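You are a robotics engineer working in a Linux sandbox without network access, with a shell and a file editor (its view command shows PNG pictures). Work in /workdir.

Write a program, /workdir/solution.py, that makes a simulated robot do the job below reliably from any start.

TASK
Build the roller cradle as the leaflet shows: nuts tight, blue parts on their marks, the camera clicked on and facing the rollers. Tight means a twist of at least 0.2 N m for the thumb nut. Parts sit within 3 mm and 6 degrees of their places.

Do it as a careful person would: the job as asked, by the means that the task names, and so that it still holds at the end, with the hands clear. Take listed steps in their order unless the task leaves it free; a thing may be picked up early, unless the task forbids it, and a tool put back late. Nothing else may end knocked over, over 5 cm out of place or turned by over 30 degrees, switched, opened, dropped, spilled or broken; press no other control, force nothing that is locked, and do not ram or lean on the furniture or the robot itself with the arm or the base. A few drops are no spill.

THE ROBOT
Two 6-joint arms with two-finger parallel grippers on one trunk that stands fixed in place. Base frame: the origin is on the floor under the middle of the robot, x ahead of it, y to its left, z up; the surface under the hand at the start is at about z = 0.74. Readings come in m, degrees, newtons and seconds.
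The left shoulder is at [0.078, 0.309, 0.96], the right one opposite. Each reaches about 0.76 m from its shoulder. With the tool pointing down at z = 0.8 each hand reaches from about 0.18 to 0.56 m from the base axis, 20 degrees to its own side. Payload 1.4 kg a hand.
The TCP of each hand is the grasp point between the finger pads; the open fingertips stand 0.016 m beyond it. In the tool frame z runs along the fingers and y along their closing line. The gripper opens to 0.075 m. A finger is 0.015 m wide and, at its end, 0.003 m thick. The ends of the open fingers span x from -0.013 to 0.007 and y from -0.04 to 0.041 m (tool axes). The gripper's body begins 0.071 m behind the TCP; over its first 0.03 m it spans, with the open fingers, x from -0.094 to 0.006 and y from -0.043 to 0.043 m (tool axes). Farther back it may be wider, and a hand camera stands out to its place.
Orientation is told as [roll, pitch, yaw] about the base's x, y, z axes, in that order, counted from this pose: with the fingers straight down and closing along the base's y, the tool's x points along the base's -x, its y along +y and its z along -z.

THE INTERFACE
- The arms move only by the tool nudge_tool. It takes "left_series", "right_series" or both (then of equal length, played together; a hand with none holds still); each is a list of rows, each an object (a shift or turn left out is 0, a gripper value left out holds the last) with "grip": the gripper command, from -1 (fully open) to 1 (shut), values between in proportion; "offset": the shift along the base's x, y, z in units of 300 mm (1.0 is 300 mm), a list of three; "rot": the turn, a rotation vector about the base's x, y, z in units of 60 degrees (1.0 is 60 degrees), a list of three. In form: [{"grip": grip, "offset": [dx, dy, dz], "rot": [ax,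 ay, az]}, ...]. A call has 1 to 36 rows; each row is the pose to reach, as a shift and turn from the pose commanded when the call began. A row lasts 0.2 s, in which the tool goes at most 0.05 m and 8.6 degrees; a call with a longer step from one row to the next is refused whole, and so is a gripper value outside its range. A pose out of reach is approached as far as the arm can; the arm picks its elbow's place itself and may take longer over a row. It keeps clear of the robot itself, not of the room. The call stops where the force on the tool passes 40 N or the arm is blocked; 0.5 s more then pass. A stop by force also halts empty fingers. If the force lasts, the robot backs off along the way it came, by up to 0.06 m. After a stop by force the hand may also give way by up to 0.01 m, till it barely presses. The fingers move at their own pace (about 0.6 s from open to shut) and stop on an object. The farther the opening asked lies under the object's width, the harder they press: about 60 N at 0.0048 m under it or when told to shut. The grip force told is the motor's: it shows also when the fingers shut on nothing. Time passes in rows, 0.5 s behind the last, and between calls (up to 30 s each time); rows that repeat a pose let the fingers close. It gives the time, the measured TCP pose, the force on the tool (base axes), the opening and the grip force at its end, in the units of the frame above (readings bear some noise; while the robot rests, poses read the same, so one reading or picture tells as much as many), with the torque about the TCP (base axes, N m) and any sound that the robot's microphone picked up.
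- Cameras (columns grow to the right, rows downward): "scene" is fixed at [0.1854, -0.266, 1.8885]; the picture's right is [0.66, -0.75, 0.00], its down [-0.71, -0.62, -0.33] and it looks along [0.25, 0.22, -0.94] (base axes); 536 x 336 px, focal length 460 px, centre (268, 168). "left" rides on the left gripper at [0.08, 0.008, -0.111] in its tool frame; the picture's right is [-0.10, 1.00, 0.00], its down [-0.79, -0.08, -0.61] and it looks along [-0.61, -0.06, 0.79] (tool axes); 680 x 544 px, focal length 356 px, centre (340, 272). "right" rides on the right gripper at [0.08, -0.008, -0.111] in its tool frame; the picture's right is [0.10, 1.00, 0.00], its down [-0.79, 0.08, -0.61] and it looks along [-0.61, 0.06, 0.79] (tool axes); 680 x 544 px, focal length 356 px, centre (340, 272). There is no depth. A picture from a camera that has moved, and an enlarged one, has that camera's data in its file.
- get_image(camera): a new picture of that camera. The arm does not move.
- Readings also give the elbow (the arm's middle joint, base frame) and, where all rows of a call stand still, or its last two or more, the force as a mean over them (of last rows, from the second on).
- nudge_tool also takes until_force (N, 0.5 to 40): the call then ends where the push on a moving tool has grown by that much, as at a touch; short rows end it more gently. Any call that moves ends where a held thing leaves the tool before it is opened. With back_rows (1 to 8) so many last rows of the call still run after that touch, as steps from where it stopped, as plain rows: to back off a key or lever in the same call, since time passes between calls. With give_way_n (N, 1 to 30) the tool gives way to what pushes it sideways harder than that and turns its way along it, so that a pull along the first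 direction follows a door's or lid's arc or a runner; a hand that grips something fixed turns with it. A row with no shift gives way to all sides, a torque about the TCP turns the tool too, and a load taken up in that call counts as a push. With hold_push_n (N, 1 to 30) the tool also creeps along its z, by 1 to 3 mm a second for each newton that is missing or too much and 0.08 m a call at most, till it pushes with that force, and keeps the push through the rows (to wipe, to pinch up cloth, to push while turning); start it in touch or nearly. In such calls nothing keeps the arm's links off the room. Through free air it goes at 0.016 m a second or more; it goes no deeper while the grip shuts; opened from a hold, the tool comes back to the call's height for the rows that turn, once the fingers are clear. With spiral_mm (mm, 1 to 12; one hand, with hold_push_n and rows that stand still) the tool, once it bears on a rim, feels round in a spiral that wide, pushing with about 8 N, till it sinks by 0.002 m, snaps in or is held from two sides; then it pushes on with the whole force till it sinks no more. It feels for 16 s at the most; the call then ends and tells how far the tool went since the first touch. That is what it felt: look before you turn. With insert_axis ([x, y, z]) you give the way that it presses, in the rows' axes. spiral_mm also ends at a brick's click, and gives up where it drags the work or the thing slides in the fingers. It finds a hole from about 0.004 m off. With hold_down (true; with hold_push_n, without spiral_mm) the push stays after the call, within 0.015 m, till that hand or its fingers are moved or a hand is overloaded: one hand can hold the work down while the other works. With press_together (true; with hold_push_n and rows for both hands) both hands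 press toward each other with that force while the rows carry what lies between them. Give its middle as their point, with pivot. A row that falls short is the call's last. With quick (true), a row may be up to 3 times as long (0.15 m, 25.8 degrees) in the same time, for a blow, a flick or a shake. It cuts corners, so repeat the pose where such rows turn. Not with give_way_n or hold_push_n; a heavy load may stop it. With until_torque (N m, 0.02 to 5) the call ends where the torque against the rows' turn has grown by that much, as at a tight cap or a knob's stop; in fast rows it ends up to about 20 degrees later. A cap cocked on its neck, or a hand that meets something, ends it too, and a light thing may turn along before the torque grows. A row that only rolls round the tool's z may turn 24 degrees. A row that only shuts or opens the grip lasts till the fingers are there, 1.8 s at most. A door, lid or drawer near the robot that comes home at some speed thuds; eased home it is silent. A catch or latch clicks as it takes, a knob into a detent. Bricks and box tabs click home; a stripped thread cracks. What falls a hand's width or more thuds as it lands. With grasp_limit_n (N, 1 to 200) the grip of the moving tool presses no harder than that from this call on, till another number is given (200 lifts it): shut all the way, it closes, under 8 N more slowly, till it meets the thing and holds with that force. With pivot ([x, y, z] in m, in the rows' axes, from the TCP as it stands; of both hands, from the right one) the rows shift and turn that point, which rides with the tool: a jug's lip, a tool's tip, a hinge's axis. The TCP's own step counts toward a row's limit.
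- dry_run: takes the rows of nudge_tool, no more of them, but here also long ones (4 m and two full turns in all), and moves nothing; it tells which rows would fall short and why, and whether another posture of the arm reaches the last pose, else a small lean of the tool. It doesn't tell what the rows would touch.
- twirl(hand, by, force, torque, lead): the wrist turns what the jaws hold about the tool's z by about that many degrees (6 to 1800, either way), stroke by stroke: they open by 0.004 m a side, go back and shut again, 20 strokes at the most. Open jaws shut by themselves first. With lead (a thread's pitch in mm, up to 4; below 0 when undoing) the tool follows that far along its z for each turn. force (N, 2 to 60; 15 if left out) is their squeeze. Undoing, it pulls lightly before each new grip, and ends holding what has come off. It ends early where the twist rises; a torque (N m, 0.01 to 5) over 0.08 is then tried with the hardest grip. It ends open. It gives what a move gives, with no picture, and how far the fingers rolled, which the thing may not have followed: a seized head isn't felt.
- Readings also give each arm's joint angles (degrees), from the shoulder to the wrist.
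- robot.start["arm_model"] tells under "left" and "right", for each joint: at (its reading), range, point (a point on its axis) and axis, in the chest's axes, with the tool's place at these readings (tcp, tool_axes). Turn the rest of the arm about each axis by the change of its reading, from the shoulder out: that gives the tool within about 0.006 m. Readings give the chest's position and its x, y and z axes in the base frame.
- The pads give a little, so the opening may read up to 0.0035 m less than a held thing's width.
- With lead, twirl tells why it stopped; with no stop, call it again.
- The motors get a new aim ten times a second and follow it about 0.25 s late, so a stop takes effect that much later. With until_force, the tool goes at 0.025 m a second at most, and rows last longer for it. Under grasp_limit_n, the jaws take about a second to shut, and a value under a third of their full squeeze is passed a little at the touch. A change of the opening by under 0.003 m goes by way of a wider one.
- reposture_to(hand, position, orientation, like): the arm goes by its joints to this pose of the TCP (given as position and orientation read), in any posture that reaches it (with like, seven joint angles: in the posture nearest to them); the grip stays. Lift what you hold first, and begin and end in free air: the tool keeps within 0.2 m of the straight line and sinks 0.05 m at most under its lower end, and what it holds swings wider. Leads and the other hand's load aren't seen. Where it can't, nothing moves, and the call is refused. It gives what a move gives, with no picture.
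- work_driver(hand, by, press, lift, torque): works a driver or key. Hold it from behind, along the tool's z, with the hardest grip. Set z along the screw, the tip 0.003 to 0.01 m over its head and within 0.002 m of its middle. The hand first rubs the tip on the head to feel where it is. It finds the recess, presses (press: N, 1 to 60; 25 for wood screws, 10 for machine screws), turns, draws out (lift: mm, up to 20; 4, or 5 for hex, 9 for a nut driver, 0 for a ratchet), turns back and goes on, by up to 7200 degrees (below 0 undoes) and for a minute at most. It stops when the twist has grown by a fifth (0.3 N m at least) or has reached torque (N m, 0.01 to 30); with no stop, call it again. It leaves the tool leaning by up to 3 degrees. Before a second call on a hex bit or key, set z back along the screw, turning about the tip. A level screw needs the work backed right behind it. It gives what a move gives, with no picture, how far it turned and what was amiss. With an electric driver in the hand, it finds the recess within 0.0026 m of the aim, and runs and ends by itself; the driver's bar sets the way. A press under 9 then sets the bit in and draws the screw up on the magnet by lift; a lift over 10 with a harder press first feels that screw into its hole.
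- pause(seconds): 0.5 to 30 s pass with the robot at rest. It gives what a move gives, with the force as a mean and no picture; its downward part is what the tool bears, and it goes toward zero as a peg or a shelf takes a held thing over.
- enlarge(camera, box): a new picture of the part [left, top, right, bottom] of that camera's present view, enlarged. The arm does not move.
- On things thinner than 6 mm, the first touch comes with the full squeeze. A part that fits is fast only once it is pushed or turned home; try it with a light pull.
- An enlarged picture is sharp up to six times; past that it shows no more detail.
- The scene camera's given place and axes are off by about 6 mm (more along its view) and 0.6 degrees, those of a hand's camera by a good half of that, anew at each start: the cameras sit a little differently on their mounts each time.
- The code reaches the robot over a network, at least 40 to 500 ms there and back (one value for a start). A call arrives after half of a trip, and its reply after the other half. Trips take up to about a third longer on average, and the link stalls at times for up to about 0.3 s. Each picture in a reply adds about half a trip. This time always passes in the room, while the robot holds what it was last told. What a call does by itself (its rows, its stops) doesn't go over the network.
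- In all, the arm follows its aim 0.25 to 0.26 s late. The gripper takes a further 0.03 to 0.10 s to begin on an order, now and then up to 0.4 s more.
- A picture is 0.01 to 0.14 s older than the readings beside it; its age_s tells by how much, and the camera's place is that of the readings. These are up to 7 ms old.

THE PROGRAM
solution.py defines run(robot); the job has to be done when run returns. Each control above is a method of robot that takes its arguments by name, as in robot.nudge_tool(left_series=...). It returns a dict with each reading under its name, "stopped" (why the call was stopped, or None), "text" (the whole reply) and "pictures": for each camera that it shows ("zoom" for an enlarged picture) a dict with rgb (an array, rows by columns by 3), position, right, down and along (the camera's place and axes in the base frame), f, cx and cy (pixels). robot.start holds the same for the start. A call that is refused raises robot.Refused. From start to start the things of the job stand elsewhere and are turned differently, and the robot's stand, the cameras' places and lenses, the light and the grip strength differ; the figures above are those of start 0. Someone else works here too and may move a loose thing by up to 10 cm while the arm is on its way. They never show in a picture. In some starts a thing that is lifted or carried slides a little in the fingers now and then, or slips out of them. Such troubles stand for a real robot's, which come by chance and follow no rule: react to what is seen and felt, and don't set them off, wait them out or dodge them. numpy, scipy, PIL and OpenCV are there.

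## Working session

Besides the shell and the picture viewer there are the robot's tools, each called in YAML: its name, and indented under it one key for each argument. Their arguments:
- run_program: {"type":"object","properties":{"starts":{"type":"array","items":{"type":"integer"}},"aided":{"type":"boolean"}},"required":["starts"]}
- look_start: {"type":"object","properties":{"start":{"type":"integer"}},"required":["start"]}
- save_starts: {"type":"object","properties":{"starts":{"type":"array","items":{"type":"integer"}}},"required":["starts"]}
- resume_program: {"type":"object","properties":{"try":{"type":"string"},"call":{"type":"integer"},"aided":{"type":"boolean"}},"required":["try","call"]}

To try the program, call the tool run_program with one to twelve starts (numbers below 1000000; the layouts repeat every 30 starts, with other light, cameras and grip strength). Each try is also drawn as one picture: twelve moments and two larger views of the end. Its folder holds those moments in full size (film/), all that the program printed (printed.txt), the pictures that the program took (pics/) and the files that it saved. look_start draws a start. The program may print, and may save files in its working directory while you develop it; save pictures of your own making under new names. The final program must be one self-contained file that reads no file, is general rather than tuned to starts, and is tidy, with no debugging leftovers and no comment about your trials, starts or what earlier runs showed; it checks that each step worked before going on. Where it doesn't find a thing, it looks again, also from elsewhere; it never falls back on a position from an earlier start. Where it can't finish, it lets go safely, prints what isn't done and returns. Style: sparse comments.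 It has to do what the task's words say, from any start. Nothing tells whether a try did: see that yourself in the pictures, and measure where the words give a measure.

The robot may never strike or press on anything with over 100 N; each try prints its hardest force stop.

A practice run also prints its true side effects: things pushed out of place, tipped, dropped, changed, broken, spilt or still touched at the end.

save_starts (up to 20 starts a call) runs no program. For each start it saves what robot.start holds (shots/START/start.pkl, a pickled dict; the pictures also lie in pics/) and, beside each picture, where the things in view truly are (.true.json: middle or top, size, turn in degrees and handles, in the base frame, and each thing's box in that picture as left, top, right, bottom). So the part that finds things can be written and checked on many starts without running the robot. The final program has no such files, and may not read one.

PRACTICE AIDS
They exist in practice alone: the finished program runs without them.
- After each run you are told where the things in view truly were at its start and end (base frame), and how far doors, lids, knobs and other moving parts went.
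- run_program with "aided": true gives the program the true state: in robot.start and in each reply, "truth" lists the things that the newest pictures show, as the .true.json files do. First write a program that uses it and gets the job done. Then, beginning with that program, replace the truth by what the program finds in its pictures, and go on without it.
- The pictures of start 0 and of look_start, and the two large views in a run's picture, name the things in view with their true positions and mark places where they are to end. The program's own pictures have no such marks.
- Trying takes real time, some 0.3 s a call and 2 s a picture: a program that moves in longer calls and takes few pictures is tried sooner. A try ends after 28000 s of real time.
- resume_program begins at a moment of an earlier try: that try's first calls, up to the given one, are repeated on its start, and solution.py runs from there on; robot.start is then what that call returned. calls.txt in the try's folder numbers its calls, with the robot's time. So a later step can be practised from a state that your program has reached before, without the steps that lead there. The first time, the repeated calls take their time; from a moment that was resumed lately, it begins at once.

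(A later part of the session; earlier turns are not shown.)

```bash
cd /workdir && wc -l src/*.py && cat dev.py && cat lg.sh edit
```

```text
   146 src/a_geo.py
    61 src/b_kin.py
   154 src/c_shape.py
    98 src/d_parts.py
   172 src/e_fit.py
    93 src/f_cal.py
   165 src/g_things.py
   264 src/h_find.py
    74 src/i_body.py
   212 src/j_arm.py
   206 src/k_plan.py
   212 src/l_eyes.py
   416 src/m_job.py
  2273 total
# dev harness: logging, overlays, checkpoints
import sys, os, io, time, pickle, traceback, functools, resource
os.environ['OPENBLAS_NUM_THREADS']='1'
import lib
from lib import *
cv2.setNumThreads(1)
S=type('S',(),{})(); S.n=0; S.t=0; S.pic=0; S.depth=0; S.job=None; S.f=None; S.truth=None; S.ck=0
def log(*a):
    if S.f is None: S.f=open('log.txt','a',buffering=1)
    print('%4d %6.1f %s'%(S.n,S.t,' '*S.depth)+' '.join(str(x) for x in a),file=S.f)
def f1(v,n=1): return '['+' '.join('%.*f'%(n,x) for x in np.ravel(v))+']'
class Rob:
    def __init__(s,r): s.r=r; s.start=r.start; s.Refused=r.Refused
    def __getattr__(s,name):
        f=getattr(s.r,name)
        def g(**k):
            S.n+=1
            try: r=f(**k)
            except s.Refused as e: log('REFUSED',name,e); raise
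            S.t=r.get('t',S.t) or S.t; S.last=r
            if r.get('truth'): S.truth=r['truth']
            if name in('get_image','enlarge'): S.pic+=1
            else:
                h=k.get('hand') or ('left' if 'left_series' in k else 'right')
                x=[l for l in r['text'].replace('\n','. ').split('. ') if any(w in l.lower() for w in('sound','heard','click','thud','crack','reach'))]
                log('.',name[:5],h[0],len(k.get(h+'_series',())),f1(np.array(r[h+'_position'])*1e3),'F',f1(r[h+'_force'],0),'Tz %.2f'%r[h+'_ft_torque'][2],'gap %.1f %.0fN'%(r[h+'_finger_gap']*1e3,r[h+'_gripper_force']),'STOP '+r['stopped'] if r['stopped'] else '',*x)
            return r
        return g
def show(x):
    if isinstance(x,Thing): return '<%s %s>'%(x.kind.name,f1(x.centre*1e3,0))
    if isinstance(x,Place): return '<at %s %s>'%(x.kind.name,f1(x.local[:2,3]*1e3,0))
    if isinstance(x,Arm): return x.side
    if isinstance(x,Carry): return '<carry %s %.1f w%.0f o%.0f lean %.0f to %s>'%(x.arm.side,x.cost,x.width*1e3,x.opening*1e3,lean_of(x.start@x.grasp)/DEG,f1(x.end[:3,3]*1e3,0))
    if isinstance(x,(float,np.floating)): return '%.4g'%x
    if isinstance(x,(bool,np.bool_,int,str)): return str(x)
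    if isinstance(x,(tuple,list)) and x and isinstance(x[0],(Thing,Carry,Place)): return show(x[0])
    return ''
def trace(o,*names):
    for n in names:
        if not hasattr(o,n): continue
        def mk(f,n):
            def g(*a,**k):
                log('>',n,*[s for s in map(show,a) if s]); S.depth+=1; c=time.process_time()
                try: r=f(*a,**k)
                except Trouble as e:
                    if not hasattr(e,'told'): e.told=1; log('TROUBLE',e); S.troubles.append('%d %s'%(S.n,str(e)[:40]))
                    if len(S.troubles)>S.limit: raise Enough()
                    raise
                finally: S.depth-=1
                c=time.process_time()-c
                if show(r) or c>3: log('<',n,show(r),'cpu %.0f'%c if c>3 else '')
                return r
            return g
        setattr(o,n,mk(getattr(o,n),n))
KINDS=PARTS+[PLATE,LEAFLET,BOARD,RACK,FULL_RACK]
def nm(s): return next((k.name.split()[-1] for k in KINDS if k.shape is s),'?')
_bf=lib.best_fit
def bf(view,bodies,freedoms,blockers,*a,**k):
    fit=_bf(view,bodies,freedoms,blockers,*a,**k); n=nm(bodies[0][0])
    os.makedirs('o',exist_ok=True); cv2.imwrite('o/%04d_%s.jpg'%(S.n,n),draw(fit)[...,::-1],[cv2.IMWRITE_JPEG_QUALITY,90])
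    c=pose(bodies[0][0].centre) if n!='plate' else inv(bodies[0][1])@view.T@pose(EZ*.15)
    log('fit',n,'sup %.2f seen %d'%(fit.support[0],fit.seen[0]),'d',f1(difference(fit.poses()[0]@c,bodies[0][1]@c)/UNITS),'x2 %.0f'%(fit.x@fit.x))
    return fit
lib.best_fit=bf
_st=Arm.settle
def st(self,T,allowed=(0.8,0.8,1,1,1,1),point=PAD,*a,**k):
    n=S.n; m0=self.miss(T,point,np.ones(6))[0]; r=_st(self,T,allowed,point,*a,**k); log('settle',S.n-n,f1(m0),'->',f1(self.miss(T,point,np.ones(6))[0]),'' if r else 'FAIL'); return r
Arm.settle=st
_pic=Arm.picture
def pic(self,*a,**k):
    v=_pic(self,*a,**k); os.makedirs('s',exist_ok=True)
    with open('s/%04d.pkl'%S.n,'wb') as f:
        w=S.job.world; b,t=w.bare,w.table; w.bare,w.table=np.packbits(b),np.packbits(t)
        Pk(f).dump((S.job,self.side,v.T,v.f,v.c,cv2.imencode('.jpg',v.rgb,[cv2.IMWRITE_JPEG_QUALITY,97,cv2.IMWRITE_JPEG_SAMPLING_FACTOR,0x111111])[1])); w.bare,w.table=b,t
    return v
Arm.picture=pic
class Pk(pickle.Pickler):
    def persistent_id(s,o):
        if isinstance(o,Rob): return 'r'
        if isinstance(o,Kind): return 'k%d'%KINDS.index(o)
        if isinstance(o,Shape): return 's%d'%[k.shape for k in KINDS].index(o)
def load(path,robot=None):
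    class U(pickle.Unpickler):
        def persistent_load(s,p): return robot if p=='r' else KINDS[int(p[1:])] if p[0]=='k' else KINDS[int(p[1:])].shape
    return U(open(path,'rb')).load()
def snap(run,n):
    job,side,T,f,c,jpg=load(glob.glob('/workdir/runs/%s/s/%04d.pkl'%(run,n))[0]); v=View.__new__(View); v.T,v.f,v.c,v.rgb=T,f,c,cv2.imdecode(jpg,1)
    w=job.world; w.bare,w.table=[np.unpackbits(x).reshape(GRID.shape[:2]) for x in (w.bare,w.table)]
    return job,job.arms[side=='right'],v
def checkpoint(extra=None):
    with open('ck%04d.pkl'%S.n,'wb') as f: Pk(f).dump((S.job,extra))
    log('CHECKPOINT',S.n)
trace(Job,'survey','calibrate','choose','pick','bring','align','press','let_go','seat','build','travel','set_down','recover','screw','stroke','tighten','search','inspect','click','clear','fetch','insert','insert_rail','overview','scan_at','obstacle','true_up','advance','accept','withdraw','slide_to')
trace(Arm,'twist')
trace(lib,'plan_carry')
class Enough(BaseException): pass
S.limit=6; S.troubles=[]
_nm=Job.next_move
def nmv(job):
    if not any(p.tried for p in job.places): log('world',*['%s%.0f/%.0f'%(show(t),t.score*100,t.doubt) for t in job.world.things],'lack',[k.name for k in job.world.lacking(KINDS[:-1])])
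    checkpoint()
    if sum(bool(p.thing) for p in job.places)>=S.upto: raise Enough()
    return _nm(job)
Job.next_move=nmv; S.upto=99
_fill=Place.fill
def fill(p,t):
    _fill(p,t); P=S.job.plate; log('BUILT',show(p),f1(difference(inv(P.T)@t.T,inv(P.T)@p.kind.nearest_twin(p.mark(P),t.T))/UNITS))
Place.fill=fill
lib.print=lambda *a: (log('PRINT',*a), 'again' in a[0] or print(*a))
def full(job,x=None):
    job.assemble(); job.withdraw()
def main(robot,fn,ck=None):
    r=Rob(robot); t0=time.time()
    try:
        if ck: S.job,extra=load(glob.glob('/workdir/runs/'+ck)[0],r); S.n=int(ck[-8:-4])
        else:
            if 'left' not in r.start['pictures']: r.start['pictures']={s:robot.get_image(camera=s)['pictures'][s] for s in ('left','right')}
            S.job,extra=Job(r),None
            for a in S.job.arms: a.first_view.rgb=np.zeros(a.first_view.rgb.shape[:2]+(0,),np.uint8)
        fn(S.job,extra)
    except (Exception,Enough): log(traceback.format_exc()); print(traceback.format_exc()[-100:].strip())
    print(S.troubles,end=' ')
    print('calls',S.n,'pics',S.pic,'t %.0f real %.0f cpu %.0f'%(S.t,time.time()-t0,time.process_time()),'MB',resource.getrusage(0).ru_maxrss//1024)
#!/bin/bash
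# lg.sh RUNGLOB FROM TO [all]
awk -v a=$2 -v b=$3 '$1+0>=a && $1+0<=b' /workdir/runs/$1/log.txt | grep -v "> travel\|> choose\|> obstacle\|> plan_carry\|CHECKP" | if [ -z "$4" ]; then grep -v " \. nudge.*N $\|fit plate sup 0.[89]"; else cat; fi | sed 's/  */ /g' | cut -c1-${W:-170}
#!/usr/bin/env python3
import sys; sys.path.insert(0,'/workdir')
from ed import sub
exec(sys.stdin.read())
```

```bash
cd /workdir && cat src/m_job.py
```

```text
# ---------------------------------------------------------------- handling parts

def clearance(thing, tool):
    """How far the tool must rise for its fingertips to be level with the thing's top."""
    return max(apply(thing.T, thing.shape.corners)[:, 2].max() - apply(tool, finger_points(0))[:, 2].min(), 0)


class Hands(Eyes):
    def find_again(self, arm, view, thing, least):
        score = self.see(arm, view, [thing], least)
        if score is not None and score < least:
            self.world.things.remove(thing)
            self.lost = thing.centre
            raise Trouble(f'the {thing.kind.name} is not where it was')

    def take_hold(self, thing, carry):
        arm, kind, world = carry.arm, thing.kind, self.world

        def grasp():
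            return kind.nearest_twin(thing.T, carry.start) @ carry.approach

        height = clearance(thing, grasp())
        self.travel(arm, arm.above(grasp(), height + 0.025), carry.opening)
        view = self.look(arm)
        self.find_again(arm, view, thing, 0.5)
        self.review(arm, view, [t for t in world.things if t.kind.pinches and not t.built and 0 < norm(t.centre - thing.centre) < 0.15])
        if not Relief(world.bodies(thing)).admits(shifted(grasp(), EZ * 0.003)[None], carry.opening - MM)[0]:
            raise Trouble(f'something stands too near the {kind.name}')
        arm.glide([arm.above(grasp(), height + 0.005)])
        slack = np.clip((carry.opening - carry.width) / MM / 8, 0.6, 2)
        arm.settle(arm.cal.tool(arm.above(grasp(), height + 0.003)), (slack, slack, 2.5, 1.5, 1.5, 1.5))
        arm.glide([arm.above(grasp(), h) for h in np.linspace(height, 0.002, int(height / 0.008) + 2)[1:]])
        self.find_again(arm, self.look(arm, thing.centre, 1.5), thing, 0.4)
        arm.settle(grasp())
        before = inv(arm.tool) @ kind.nearest_twin(thing.T, carry.start)
        arm.grip(0)
        if not -4.5 * MM < arm.gap - carry.width < 2 * MM or arm.gap < 2 * MM:
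            arm.grip(carry.opening)
            raise Trouble(f'the {kind.name} is not gripped')
        slide = difference(before @ carry.approach, np.eye(4)) * (1, 0, 1, 0, 1, 0)
        arm.held, arm.hold, arm.width = thing, moved(np.eye(4), slide) @ inv(carry.grasp), carry.width

    def pick(self, thing, carry):
        self.take_hold(thing, carry)
        arm, kind = carry.arm, thing.kind
        low = arm.tool[2, 3]
        arm.rise(0.032 if kind is RAIL else 0.04)
        if arm.tool[2, 3] < low + 0.018:
            self.let_go(arm, carry.opening)
            raise Trouble(f'the {kind.name} is stuck')
        self.look(arm, apply(arm.carried, thing.shape.centre), 1 if kind is RAIL else 1.8)

    def press(self, arm, T, force):
        """Lowers the held thing toward T and gives how far it stays above that."""
        path = arm.line(T @ inv(arm.hold), 3)
        arm.move(arm.led(path) + [arm.pushing(path[-1], force, arm.hold[:3, 3])] * 2)
        return (arm.carried - T)[2, 3]

    def let_go(self, arm, opening):
        thing = arm.held
        thing.T, arm.held = arm.carried, None
        arm.move([arm.q])
        arm.grip(opening)
        arm.rise(clearance(thing, arm.tool) + 0.02, step=8)

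    def set_down(self, arm, T=None):
        """Puts the held thing on the table, at T if the hold allows that."""
        thing, world = arm.held, self.world
        relief = Relief(world.bodies(thing))
        stances = [] if T is None else [Stance([arm], thing.kind, T, relief, grasps=arm.grasps)]
        if not stances or np.isinf(stances[0].costs.min()):
            stances = stopovers(world, [arm], thing.kind, relief, thing.kind.rests, arm.grasps)
        best = min(stances, key=lambda s: s.costs.min() + 9 * (s.T[2, 2] < 0.9), default=None)
        if best is None or np.isinf(best.costs.min()):
            raise Trouble(f'there is no free place for the {thing.kind.name}')
        T, tool, opening = best.chosen(0, 0)
        self.travel(arm, arm.above(tool, 0.025))
        self.look(arm)
        arm.glide(arm.line(shifted(T, EZ * 0.007) @ inv(arm.hold), 6))
        self.press(arm, shifted(T, -EZ * MM), -EZ * 2)
        self.let_go(arm, opening)
        thing.T, thing.level, thing.doubt = T, True, 3.0
        self.find_again(arm, self.look(arm), thing, 0.5)

    def align(self, arm, goal, height, zoom=1.8, limits=(0.5, 0.5, 1, 1, 1, 0.7)):
        """Holds the thing so far above its goal, by sight."""
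        for _ in range(5):
            self.look(arm, apply(goal(), EZ * (height + 0.01)), zoom)
            T, point = shifted(goal(), EZ * height) @ inv(arm.hold), arm.hold[:3, 3]
            if np.abs(arm.miss(T, point, limits)[0]).max() < 1.4:
                return
            arm.settle(T, limits, point)

    def insert(self, arm, place, goal, rest):
        """Brings the held thing down, past each rim in turn, till it is `rest` above its goal."""
        def height():
            return (arm.carried - goal())[2, 3]

        def lower(level):
            if height() > level + 0.008:
                arm.glide(arm.line(shifted(goal(), EZ * (level + 0.005)) @ inv(arm.hold), 3))
            T = shifted(goal(), EZ * level)
            arm.settle(T @ inv(arm.hold), (0.6, 0.6, 1.2, 1.5, 1.5, 1), arm.hold[:3, 3], 4)
            return height() < level + 0.002 or self.press(arm, T, -EZ * 1.5) < 0.002

        for _ in range(6):
            self.align(arm, goal, place.entries[0] + 0.002)
            down = all(lower(level) for level in [*(place.entries - 0.004), rest])
            if arm.clicked or down and norm((arm.carried - goal())[:2, 3]) < 0.004:
                return
            arm.rise(max(place.entries[0] + 0.004 - height(), 0.003))
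        raise Trouble(f'the {place.kind.name} does not go in')

    def insert_rail(self, arm, place, goal):
        """The rail is tipped so that one edge dips between the brackets, laid against them and righted."""
        def tipped(angle):
            return turned(goal(), goal()[:3, 0] * -angle * DEG, apply(goal(), EY * 10 * MM))

        point, top, side = arm.hold[:3, 3], place.entries[0], goal()[:3, 1]
        for _ in range(4):
            self.align(arm, lambda: shifted(tipped(18), -side * 0.003), top + 0.003, 1, (0.8, 0.8, 1, 0.4, 0.6, 0.4))
            for angle, height, force in ((18, top - 0.006, -EZ * 2), (18, top - 0.006, side * 2 - EZ * 2),
                                         (9, top - 0.005, side * 2 - EZ * 2), (0, top - 0.008, side - EZ * 3)):
                self.press(arm, shifted(tipped(angle), EZ * height - side * 0.003 * (force @ side < 0.5)), force)
            self.look(arm)
            if (arm.carried - goal())[2, 3] < top - 0.005:
                self.press(arm, shifted(goal(), EZ * 0.018), -EZ * 0)
                self.align(arm, goal, place.entries[1] + 0.002, 1, (2, 0.5, 1.2, 0.6, 3, 2))
                if self.press(arm, goal(), -EZ * 6) < 0.0015:
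                    return
            arm.rise(top + 0.012 - (arm.carried - goal())[2, 3])
        raise Trouble('the rail does not go in')

    def click(self, arm, goal):
        for force in (1, 2, 3, 4.5, 6, 9, 13, 18):
            if not arm.clicked:
                arm.move([arm.pushing(arm.joints(goal() @ inv(arm.hold)), -EZ * force, arm.hold[:3, 3])] * 2)
        arm.move([arm.q])
        if not arm.clicked:
            raise Trouble('the camera does not click')

    def slide_to(self, arm, mark):
        self.align(arm, lambda: arm.held.kind.nearest_twin(mark, arm.carried), 0.5 * MM, 1.5, (0.8, 0.5, 1, 1, 1, 1.5))

    def stroke(self, arm, seat, grasp, angles, heights, force=0, **options):
        """Turns the hand about the stud, easing in and out, from the first angle and height to the last."""
        def path(rows):
            shares = (1 - np.cos(np.linspace(0, math.pi, rows + 1))) / 2
            a, h = (np.interp(shares, np.linspace(0, 1, len(v)), v) for v in (angles, heights))
            return [arm.joints(shifted(turned(seat, -EZ * a[k]), EZ * h[k]) @ grasp) for k in range(rows + 1)]

        way = path(int(12 * np.abs(np.diff(path(12), axis=0) / PACE).max()) + 2)[1:]
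        return arm.send([arm.pushing(q, EZ * force) for q in arm.led(way)] + [way[-1]], **options)

    def start_nut(self, arm, seat):
        arm.grip(LIGHT_GRIP)
        self.stroke(arm, seat, inv(arm.hold), (0, 70 * DEG), (THREAD, THREAD - 70 * DEG * LEAD), -3)
        self.let_go(arm, WIDE_GRIP)

    def screw(self, nut, seat):
        """Runs the thumb nut down its stud, stroke by stroke, with a grip that slips before the thread suffers."""
        arm, grasp, seat, span = plan_strokes(self.arms, Relief(self.world.bodies(nut)), seat)
        nut.T, nut.level, nut.doubt = shifted(seat, EZ * (nut.T - seat)[2, 3]), False, 1.5
        self.travel(arm, arm.above(nut.T @ grasp, 0.02), WIDE_GRIP)
        seated = False
        for k in range(int(1.5 * THREAD / LEAD / span) + 4):
            if k % 3 == 0 or seated:
                self.find_again(arm, self.look(arm, nut.centre, 1.8), nut, 0.45)
            height = (nut.T - seat)[2, 3]
            if not arm.settle(shifted(seat, EZ * height) @ grasp, (2, 2, 1.6, 2, 2, 5)):
                raise Trouble('the fingers do not get to the thumb nut')
            if seated and height < 0.8 * MM:
                if self.tighten(arm, seat, grasp, span):
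                    arm.held, arm.hold = nut, inv(arm.tool) @ seat
                    self.let_go(arm, WIDE_GRIP)
                    return arm
            else:
                arm.grip(LIGHT_GRIP)
                pace = {'quick': True} if height > span * LEAD + 0.5 * MM else {'until_torque': 0.1}
                seated = self.stroke(arm, seat, grasp, (0, span), (max(height, 0), max(height - span * LEAD, 0)), **pace)
                seated = seated or height < span * LEAD
            angle = (heading(seat[:, 0]) - heading((arm.tool @ inv(grasp))[:, 0]) + 1) % (2 * math.pi) - 1
            height = max(height - angle * LEAD, 0)
            nut.T = shifted(seat, EZ * height)
            arm.grip(WIDE_GRIP)
            self.stroke(arm, seat, grasp, (min(angle, span), 0), height + np.array([2, 5, 5, 4, 0.5]) * MM, quick=True)
        raise Trouble('the thumb nut does not run down')

    def tighten(self, arm, seat, grasp, span):
        arm.grip(0)
        for angle in np.arange(8 * DEG, min(span, 90 * DEG), 4 * DEG):
            arm.move([arm.joints(turned(seat, -EZ * angle) @ grasp)] * 2)
            if arm.twist(seat[:3, 3]) > TIGHT:
                return True


# ---------------------------------------------------------------- the job

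PATIENCE = 12


class Job(Hands):
    def __init__(self, robot):
        super().__init__(robot)
        self.steps, self.lost = leaflet_steps(), None

    @property
    def places(self):
        return [place for step in self.steps for place in step]

    def loose_at(self, place):
        return next((t for t in self.world.all(place.kind) if not t.built and norm((t.T - place.goal(self.plate))[:3, 3]) < 0.011), None)

    def choose(self, places):
        """The loose thing that suits the first of these places best, with the others in mind."""
        world, kind = self.world, places[0].kind
        things = [t for t in world.all(kind) if not t.built]
        if not things:
            raise Trouble(f'no loose {kind.name} is found')
        sources = [Stance(self.arms, kind, t.T, Relief(world.bodies(t))).costs for t in things]
        relief = Relief(world.bodies(*things))
        targets = [Stance(self.arms, kind, p.goal(self.plate), relief).costs for p in places if p.kind is kind][:len(things)]
        costs = np.array([[min((s + t).min(), min(s.min(), 20) + min(t.min(), 20) + 2 * REGRASP) for s in sources] for t in targets])
        costs[0] *= 1.1
        return things[min(itertools.permutations(range(len(things))), key=lambda p: sum(c[i] for c, i in zip(costs, p)))[0]]

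    def obstacle(self, thing, place):
        """A loose part that is in the way of taking the thing to its place."""
        world, goal = self.world, place.goal(self.plate)
        loose = [t for t in world.things if t.kind.pinches and not t.built and t is not thing and t.kind is not ROLLER]
        for other in loose:
            if not Relief([other.body]).spares(goal[None], thing.shape.skin[0], 8, -2)[0]:
                return other

        def cost(*gone):
            relief = Relief(world.bodies(thing, *gone))
            return (min(source_stance(self.arms, thing, relief).costs.min(), 30)
                    + min(target_stance(self.arms, place, goal, relief).costs.min(), 30))

        near = [t for t in loose if min(norm(t.centre - p) for p in (thing.centre, goal[:3, 3])) < 0.2 + t.shape.radius]
        if near and cost() > cost(*near) + 6:
            return min(near, key=lambda t: cost(t) - cost(*[o for o in near if o is not t]))

    def seat(self, arm, place):
        thing, kind = arm.held, place.kind
        stance = target_stance([arm], place, place.goal(self.plate), Relief(self.world.bodies(thing)), arm.grasps)
        if np.isinf(stance.costs.min()):
            raise Trouble(f'the {kind.name} sits badly in the fingers')
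        end, tool, opening = stance.chosen(0, 0)

        def goal():
            return kind.nearest_twin(place.goal(self.plate), end)

        self.travel(arm, arm.above(tool, place.entries[0] + 0.015))
        arm.clicked = False
        if kind is RAIL:
            self.insert_rail(arm, place, goal)
        else:
            self.insert(arm, place, goal, {NUT: THREAD, CAMERA: 0.002}.get(kind, 0))
        if kind is BRACKET:
            self.press(arm, goal(), goal()[:3, 1] * 2 - EZ * 1.5)
        if kind is CAMERA:
            self.click(arm, goal)
            place.base.thing.doubt = 1.5
        place.tried = True
        if kind is NUT:
            return self.start_nut(arm, goal())
        self.leave(arm, place, opening)
        self.accept(arm, thing, place)

    def leave(self, arm, place, opening):
        """Lets go; what rides on the rail is first slid to its mark."""
        try:
            if place.kind in (SADDLE, STOP, POST, CAMERA):
                self.slide_to(arm, place.mark(self.plate))
        finally:
            self.let_go(arm, opening)

    def accept(self, arm, thing, place):
        thing.T, thing.level, thing.doubt = place.kind.nearest_twin(place.goal(self.plate), thing.T), False, 1.5
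        self.find_again(arm, self.look(arm, thing.centre, 1 if place.kind is RAIL else 1.6), thing, 0.45)
        if not place.holds(thing, self.plate):
            place.tried = False
            raise Trouble(f'the {place.kind.name} is not in its place')
        place.fill(thing)

    def astray(self, place):
        return place.kind.colour == BLUE and abs((inv(place.mark(self.plate)) @ place.thing.T)[0, 3]) > 1.2 * MM

    def true_up(self, place):
        """Slides a blue part along the rail to its mark; the post goes by the camera once that is on."""
        handle = next((p for p in self.places if p.base is place and p.kind is CAMERA and p.thing), place)
        stance = Stance(self.arms, handle.kind, handle.thing.T, Relief(self.world.bodies(handle.thing)))
        carry = Carry(self.arms, stance, stance)
        if np.isinf(carry.cost):
            raise Trouble(f'no grasp reaches the {handle.kind.name}')
        self.take_hold(handle.thing, carry)
        self.leave(carry.arm, handle, carry.opening)
        self.accept(carry.arm, place.thing, place)

    def recover(self):
        """Frees the hands and looks for what was lost."""
        world = self.world
        for arm in self.arms:
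            if arm.held and not arm.holding:
                self.lost = arm.carried[:3, 3] * FLAT + EZ * PLATE_TOP
                world.things.remove(arm.held)
                arm.held = None
            if arm.tool[2, 3] < TABLE_Z + 0.15:
                arm.rise(0.05)
            if arm.held:
                self.set_down(arm)
        for place in self.places:
            if place.thing not in world.things:
                place.thing = None
        self.inspect([p for p in self.places if p.tried and not p.thing])
        if self.lost is not None:
            lost, self.lost = self.lost, None
            self.scan_at(lost)
        if world.lacking(PARTS):
            self.overview()
            self.search(PARTS)

    def inspect(self, places):
        """Looks from above whether these places have their parts, and how those stand."""
        world = self.world
        for roll, doubt in ((0, 2), (-60, 4), (60, 4)):
            view = point = None
            for place in sorted(places, key=lambda p: p.mark(self.plate)[1, 3]):
                goal = place.goal(self.plate)
                if not view or norm(goal[:2, 3] - point[:2]) > 0.07:
                    point = goal[:3, 3]
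                    arm = self.look_at(point, 0.24, roll)
                    view = arm and self.look(arm)
                thing = place.thing or self.loose_at(place) or Thing(place.kind, goal)
                thing.level, thing.doubt = False, doubt
                if view and (self.see(arm, view, [thing]) or 0) > 0.5 and place.holds(thing, self.plate):
                    world.things += [thing] * (thing not in world.things)
                    places.remove(place)
                    if place.kind is not NUT:
                        place.fill(thing)
        for place in places:
            if place.thing:
                world.things.remove(place.thing)
                place.thing = None

    def advance(self, places):
        """Does one move toward filling the first of these places."""
        place, goal = places[0], places[0].goal(self.plate)
        nut = place.kind is NUT and self.loose_at(place)
        if nut:
            return self.accept(self.screw(nut, goal), nut, place)
        thing = self.choose(places)
        obstacle = self.obstacle(thing, place)
        carry = plan_carry(self.world, self.arms, *([obstacle] if obstacle else [thing, place, goal]))
        if carry is None:
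            self.lost = (obstacle or thing).centre
            raise Trouble(f'no grasp reaches the {(obstacle or thing).kind.name}')
        self.pick(obstacle or thing, carry)
        if carry.end is goal:
            self.seat(carry.arm, place)
        else:
            self.set_down(carry.arm, carry.end)

    def next_move(self):
        """Gives True once there is nothing left to do."""
        astray = [p for p in self.places if p.thing and self.astray(p)]
        unfinished = [[p for p in step if not p.thing] for step in self.steps]
        if astray:
            self.true_up(astray[0])
        elif any(unfinished):
            self.advance(next(filter(None, unfinished)))
        else:
            self.inspect([p for p in self.places if p.kind not in (BRACKET, NUT, RAIL)])
            return all(p.thing and not self.astray(p) for p in self.places)

    def assemble(self):
        patience, most, troubled = PATIENCE, 0, False
        while patience:
            try:
                if troubled:
                    self.recover()
                troubled = False
                if not self.surveyed:
                    self.survey()
                if self.next_move():
                    return
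            except (Trouble, self.robot.Refused) as trouble:
                print(f'Trying again: {trouble}.')
                troubled = self.plate is not None
            built = sum(bool(p.thing) for p in self.places)
            patience, most = PATIENCE if built > most else patience - 1, max(built, most)

    def withdraw(self):
        """Empties the hands, takes them clear and tells what is not done."""
        for arm in self.arms * 3:
            try:
                if arm.held:
                    self.set_down(arm)
                if arm.tool[2, 3] < TABLE_Z + 0.15:
                    arm.rise(0.05)
                self.park(arm)
            except (Trouble, self.robot.Refused):
                arm.held = arm.held if arm.holding else None
        undone = [p.kind.name for p in self.places if not p.thing or self.astray(p)]
        print('Not in place: ' + ', '.join(undone) + '.' if undone else 'The cradle is built.')


def run(robot):
    job = Job(robot)
    try:
        job.assemble()
    finally:
        job.withdraw()
```

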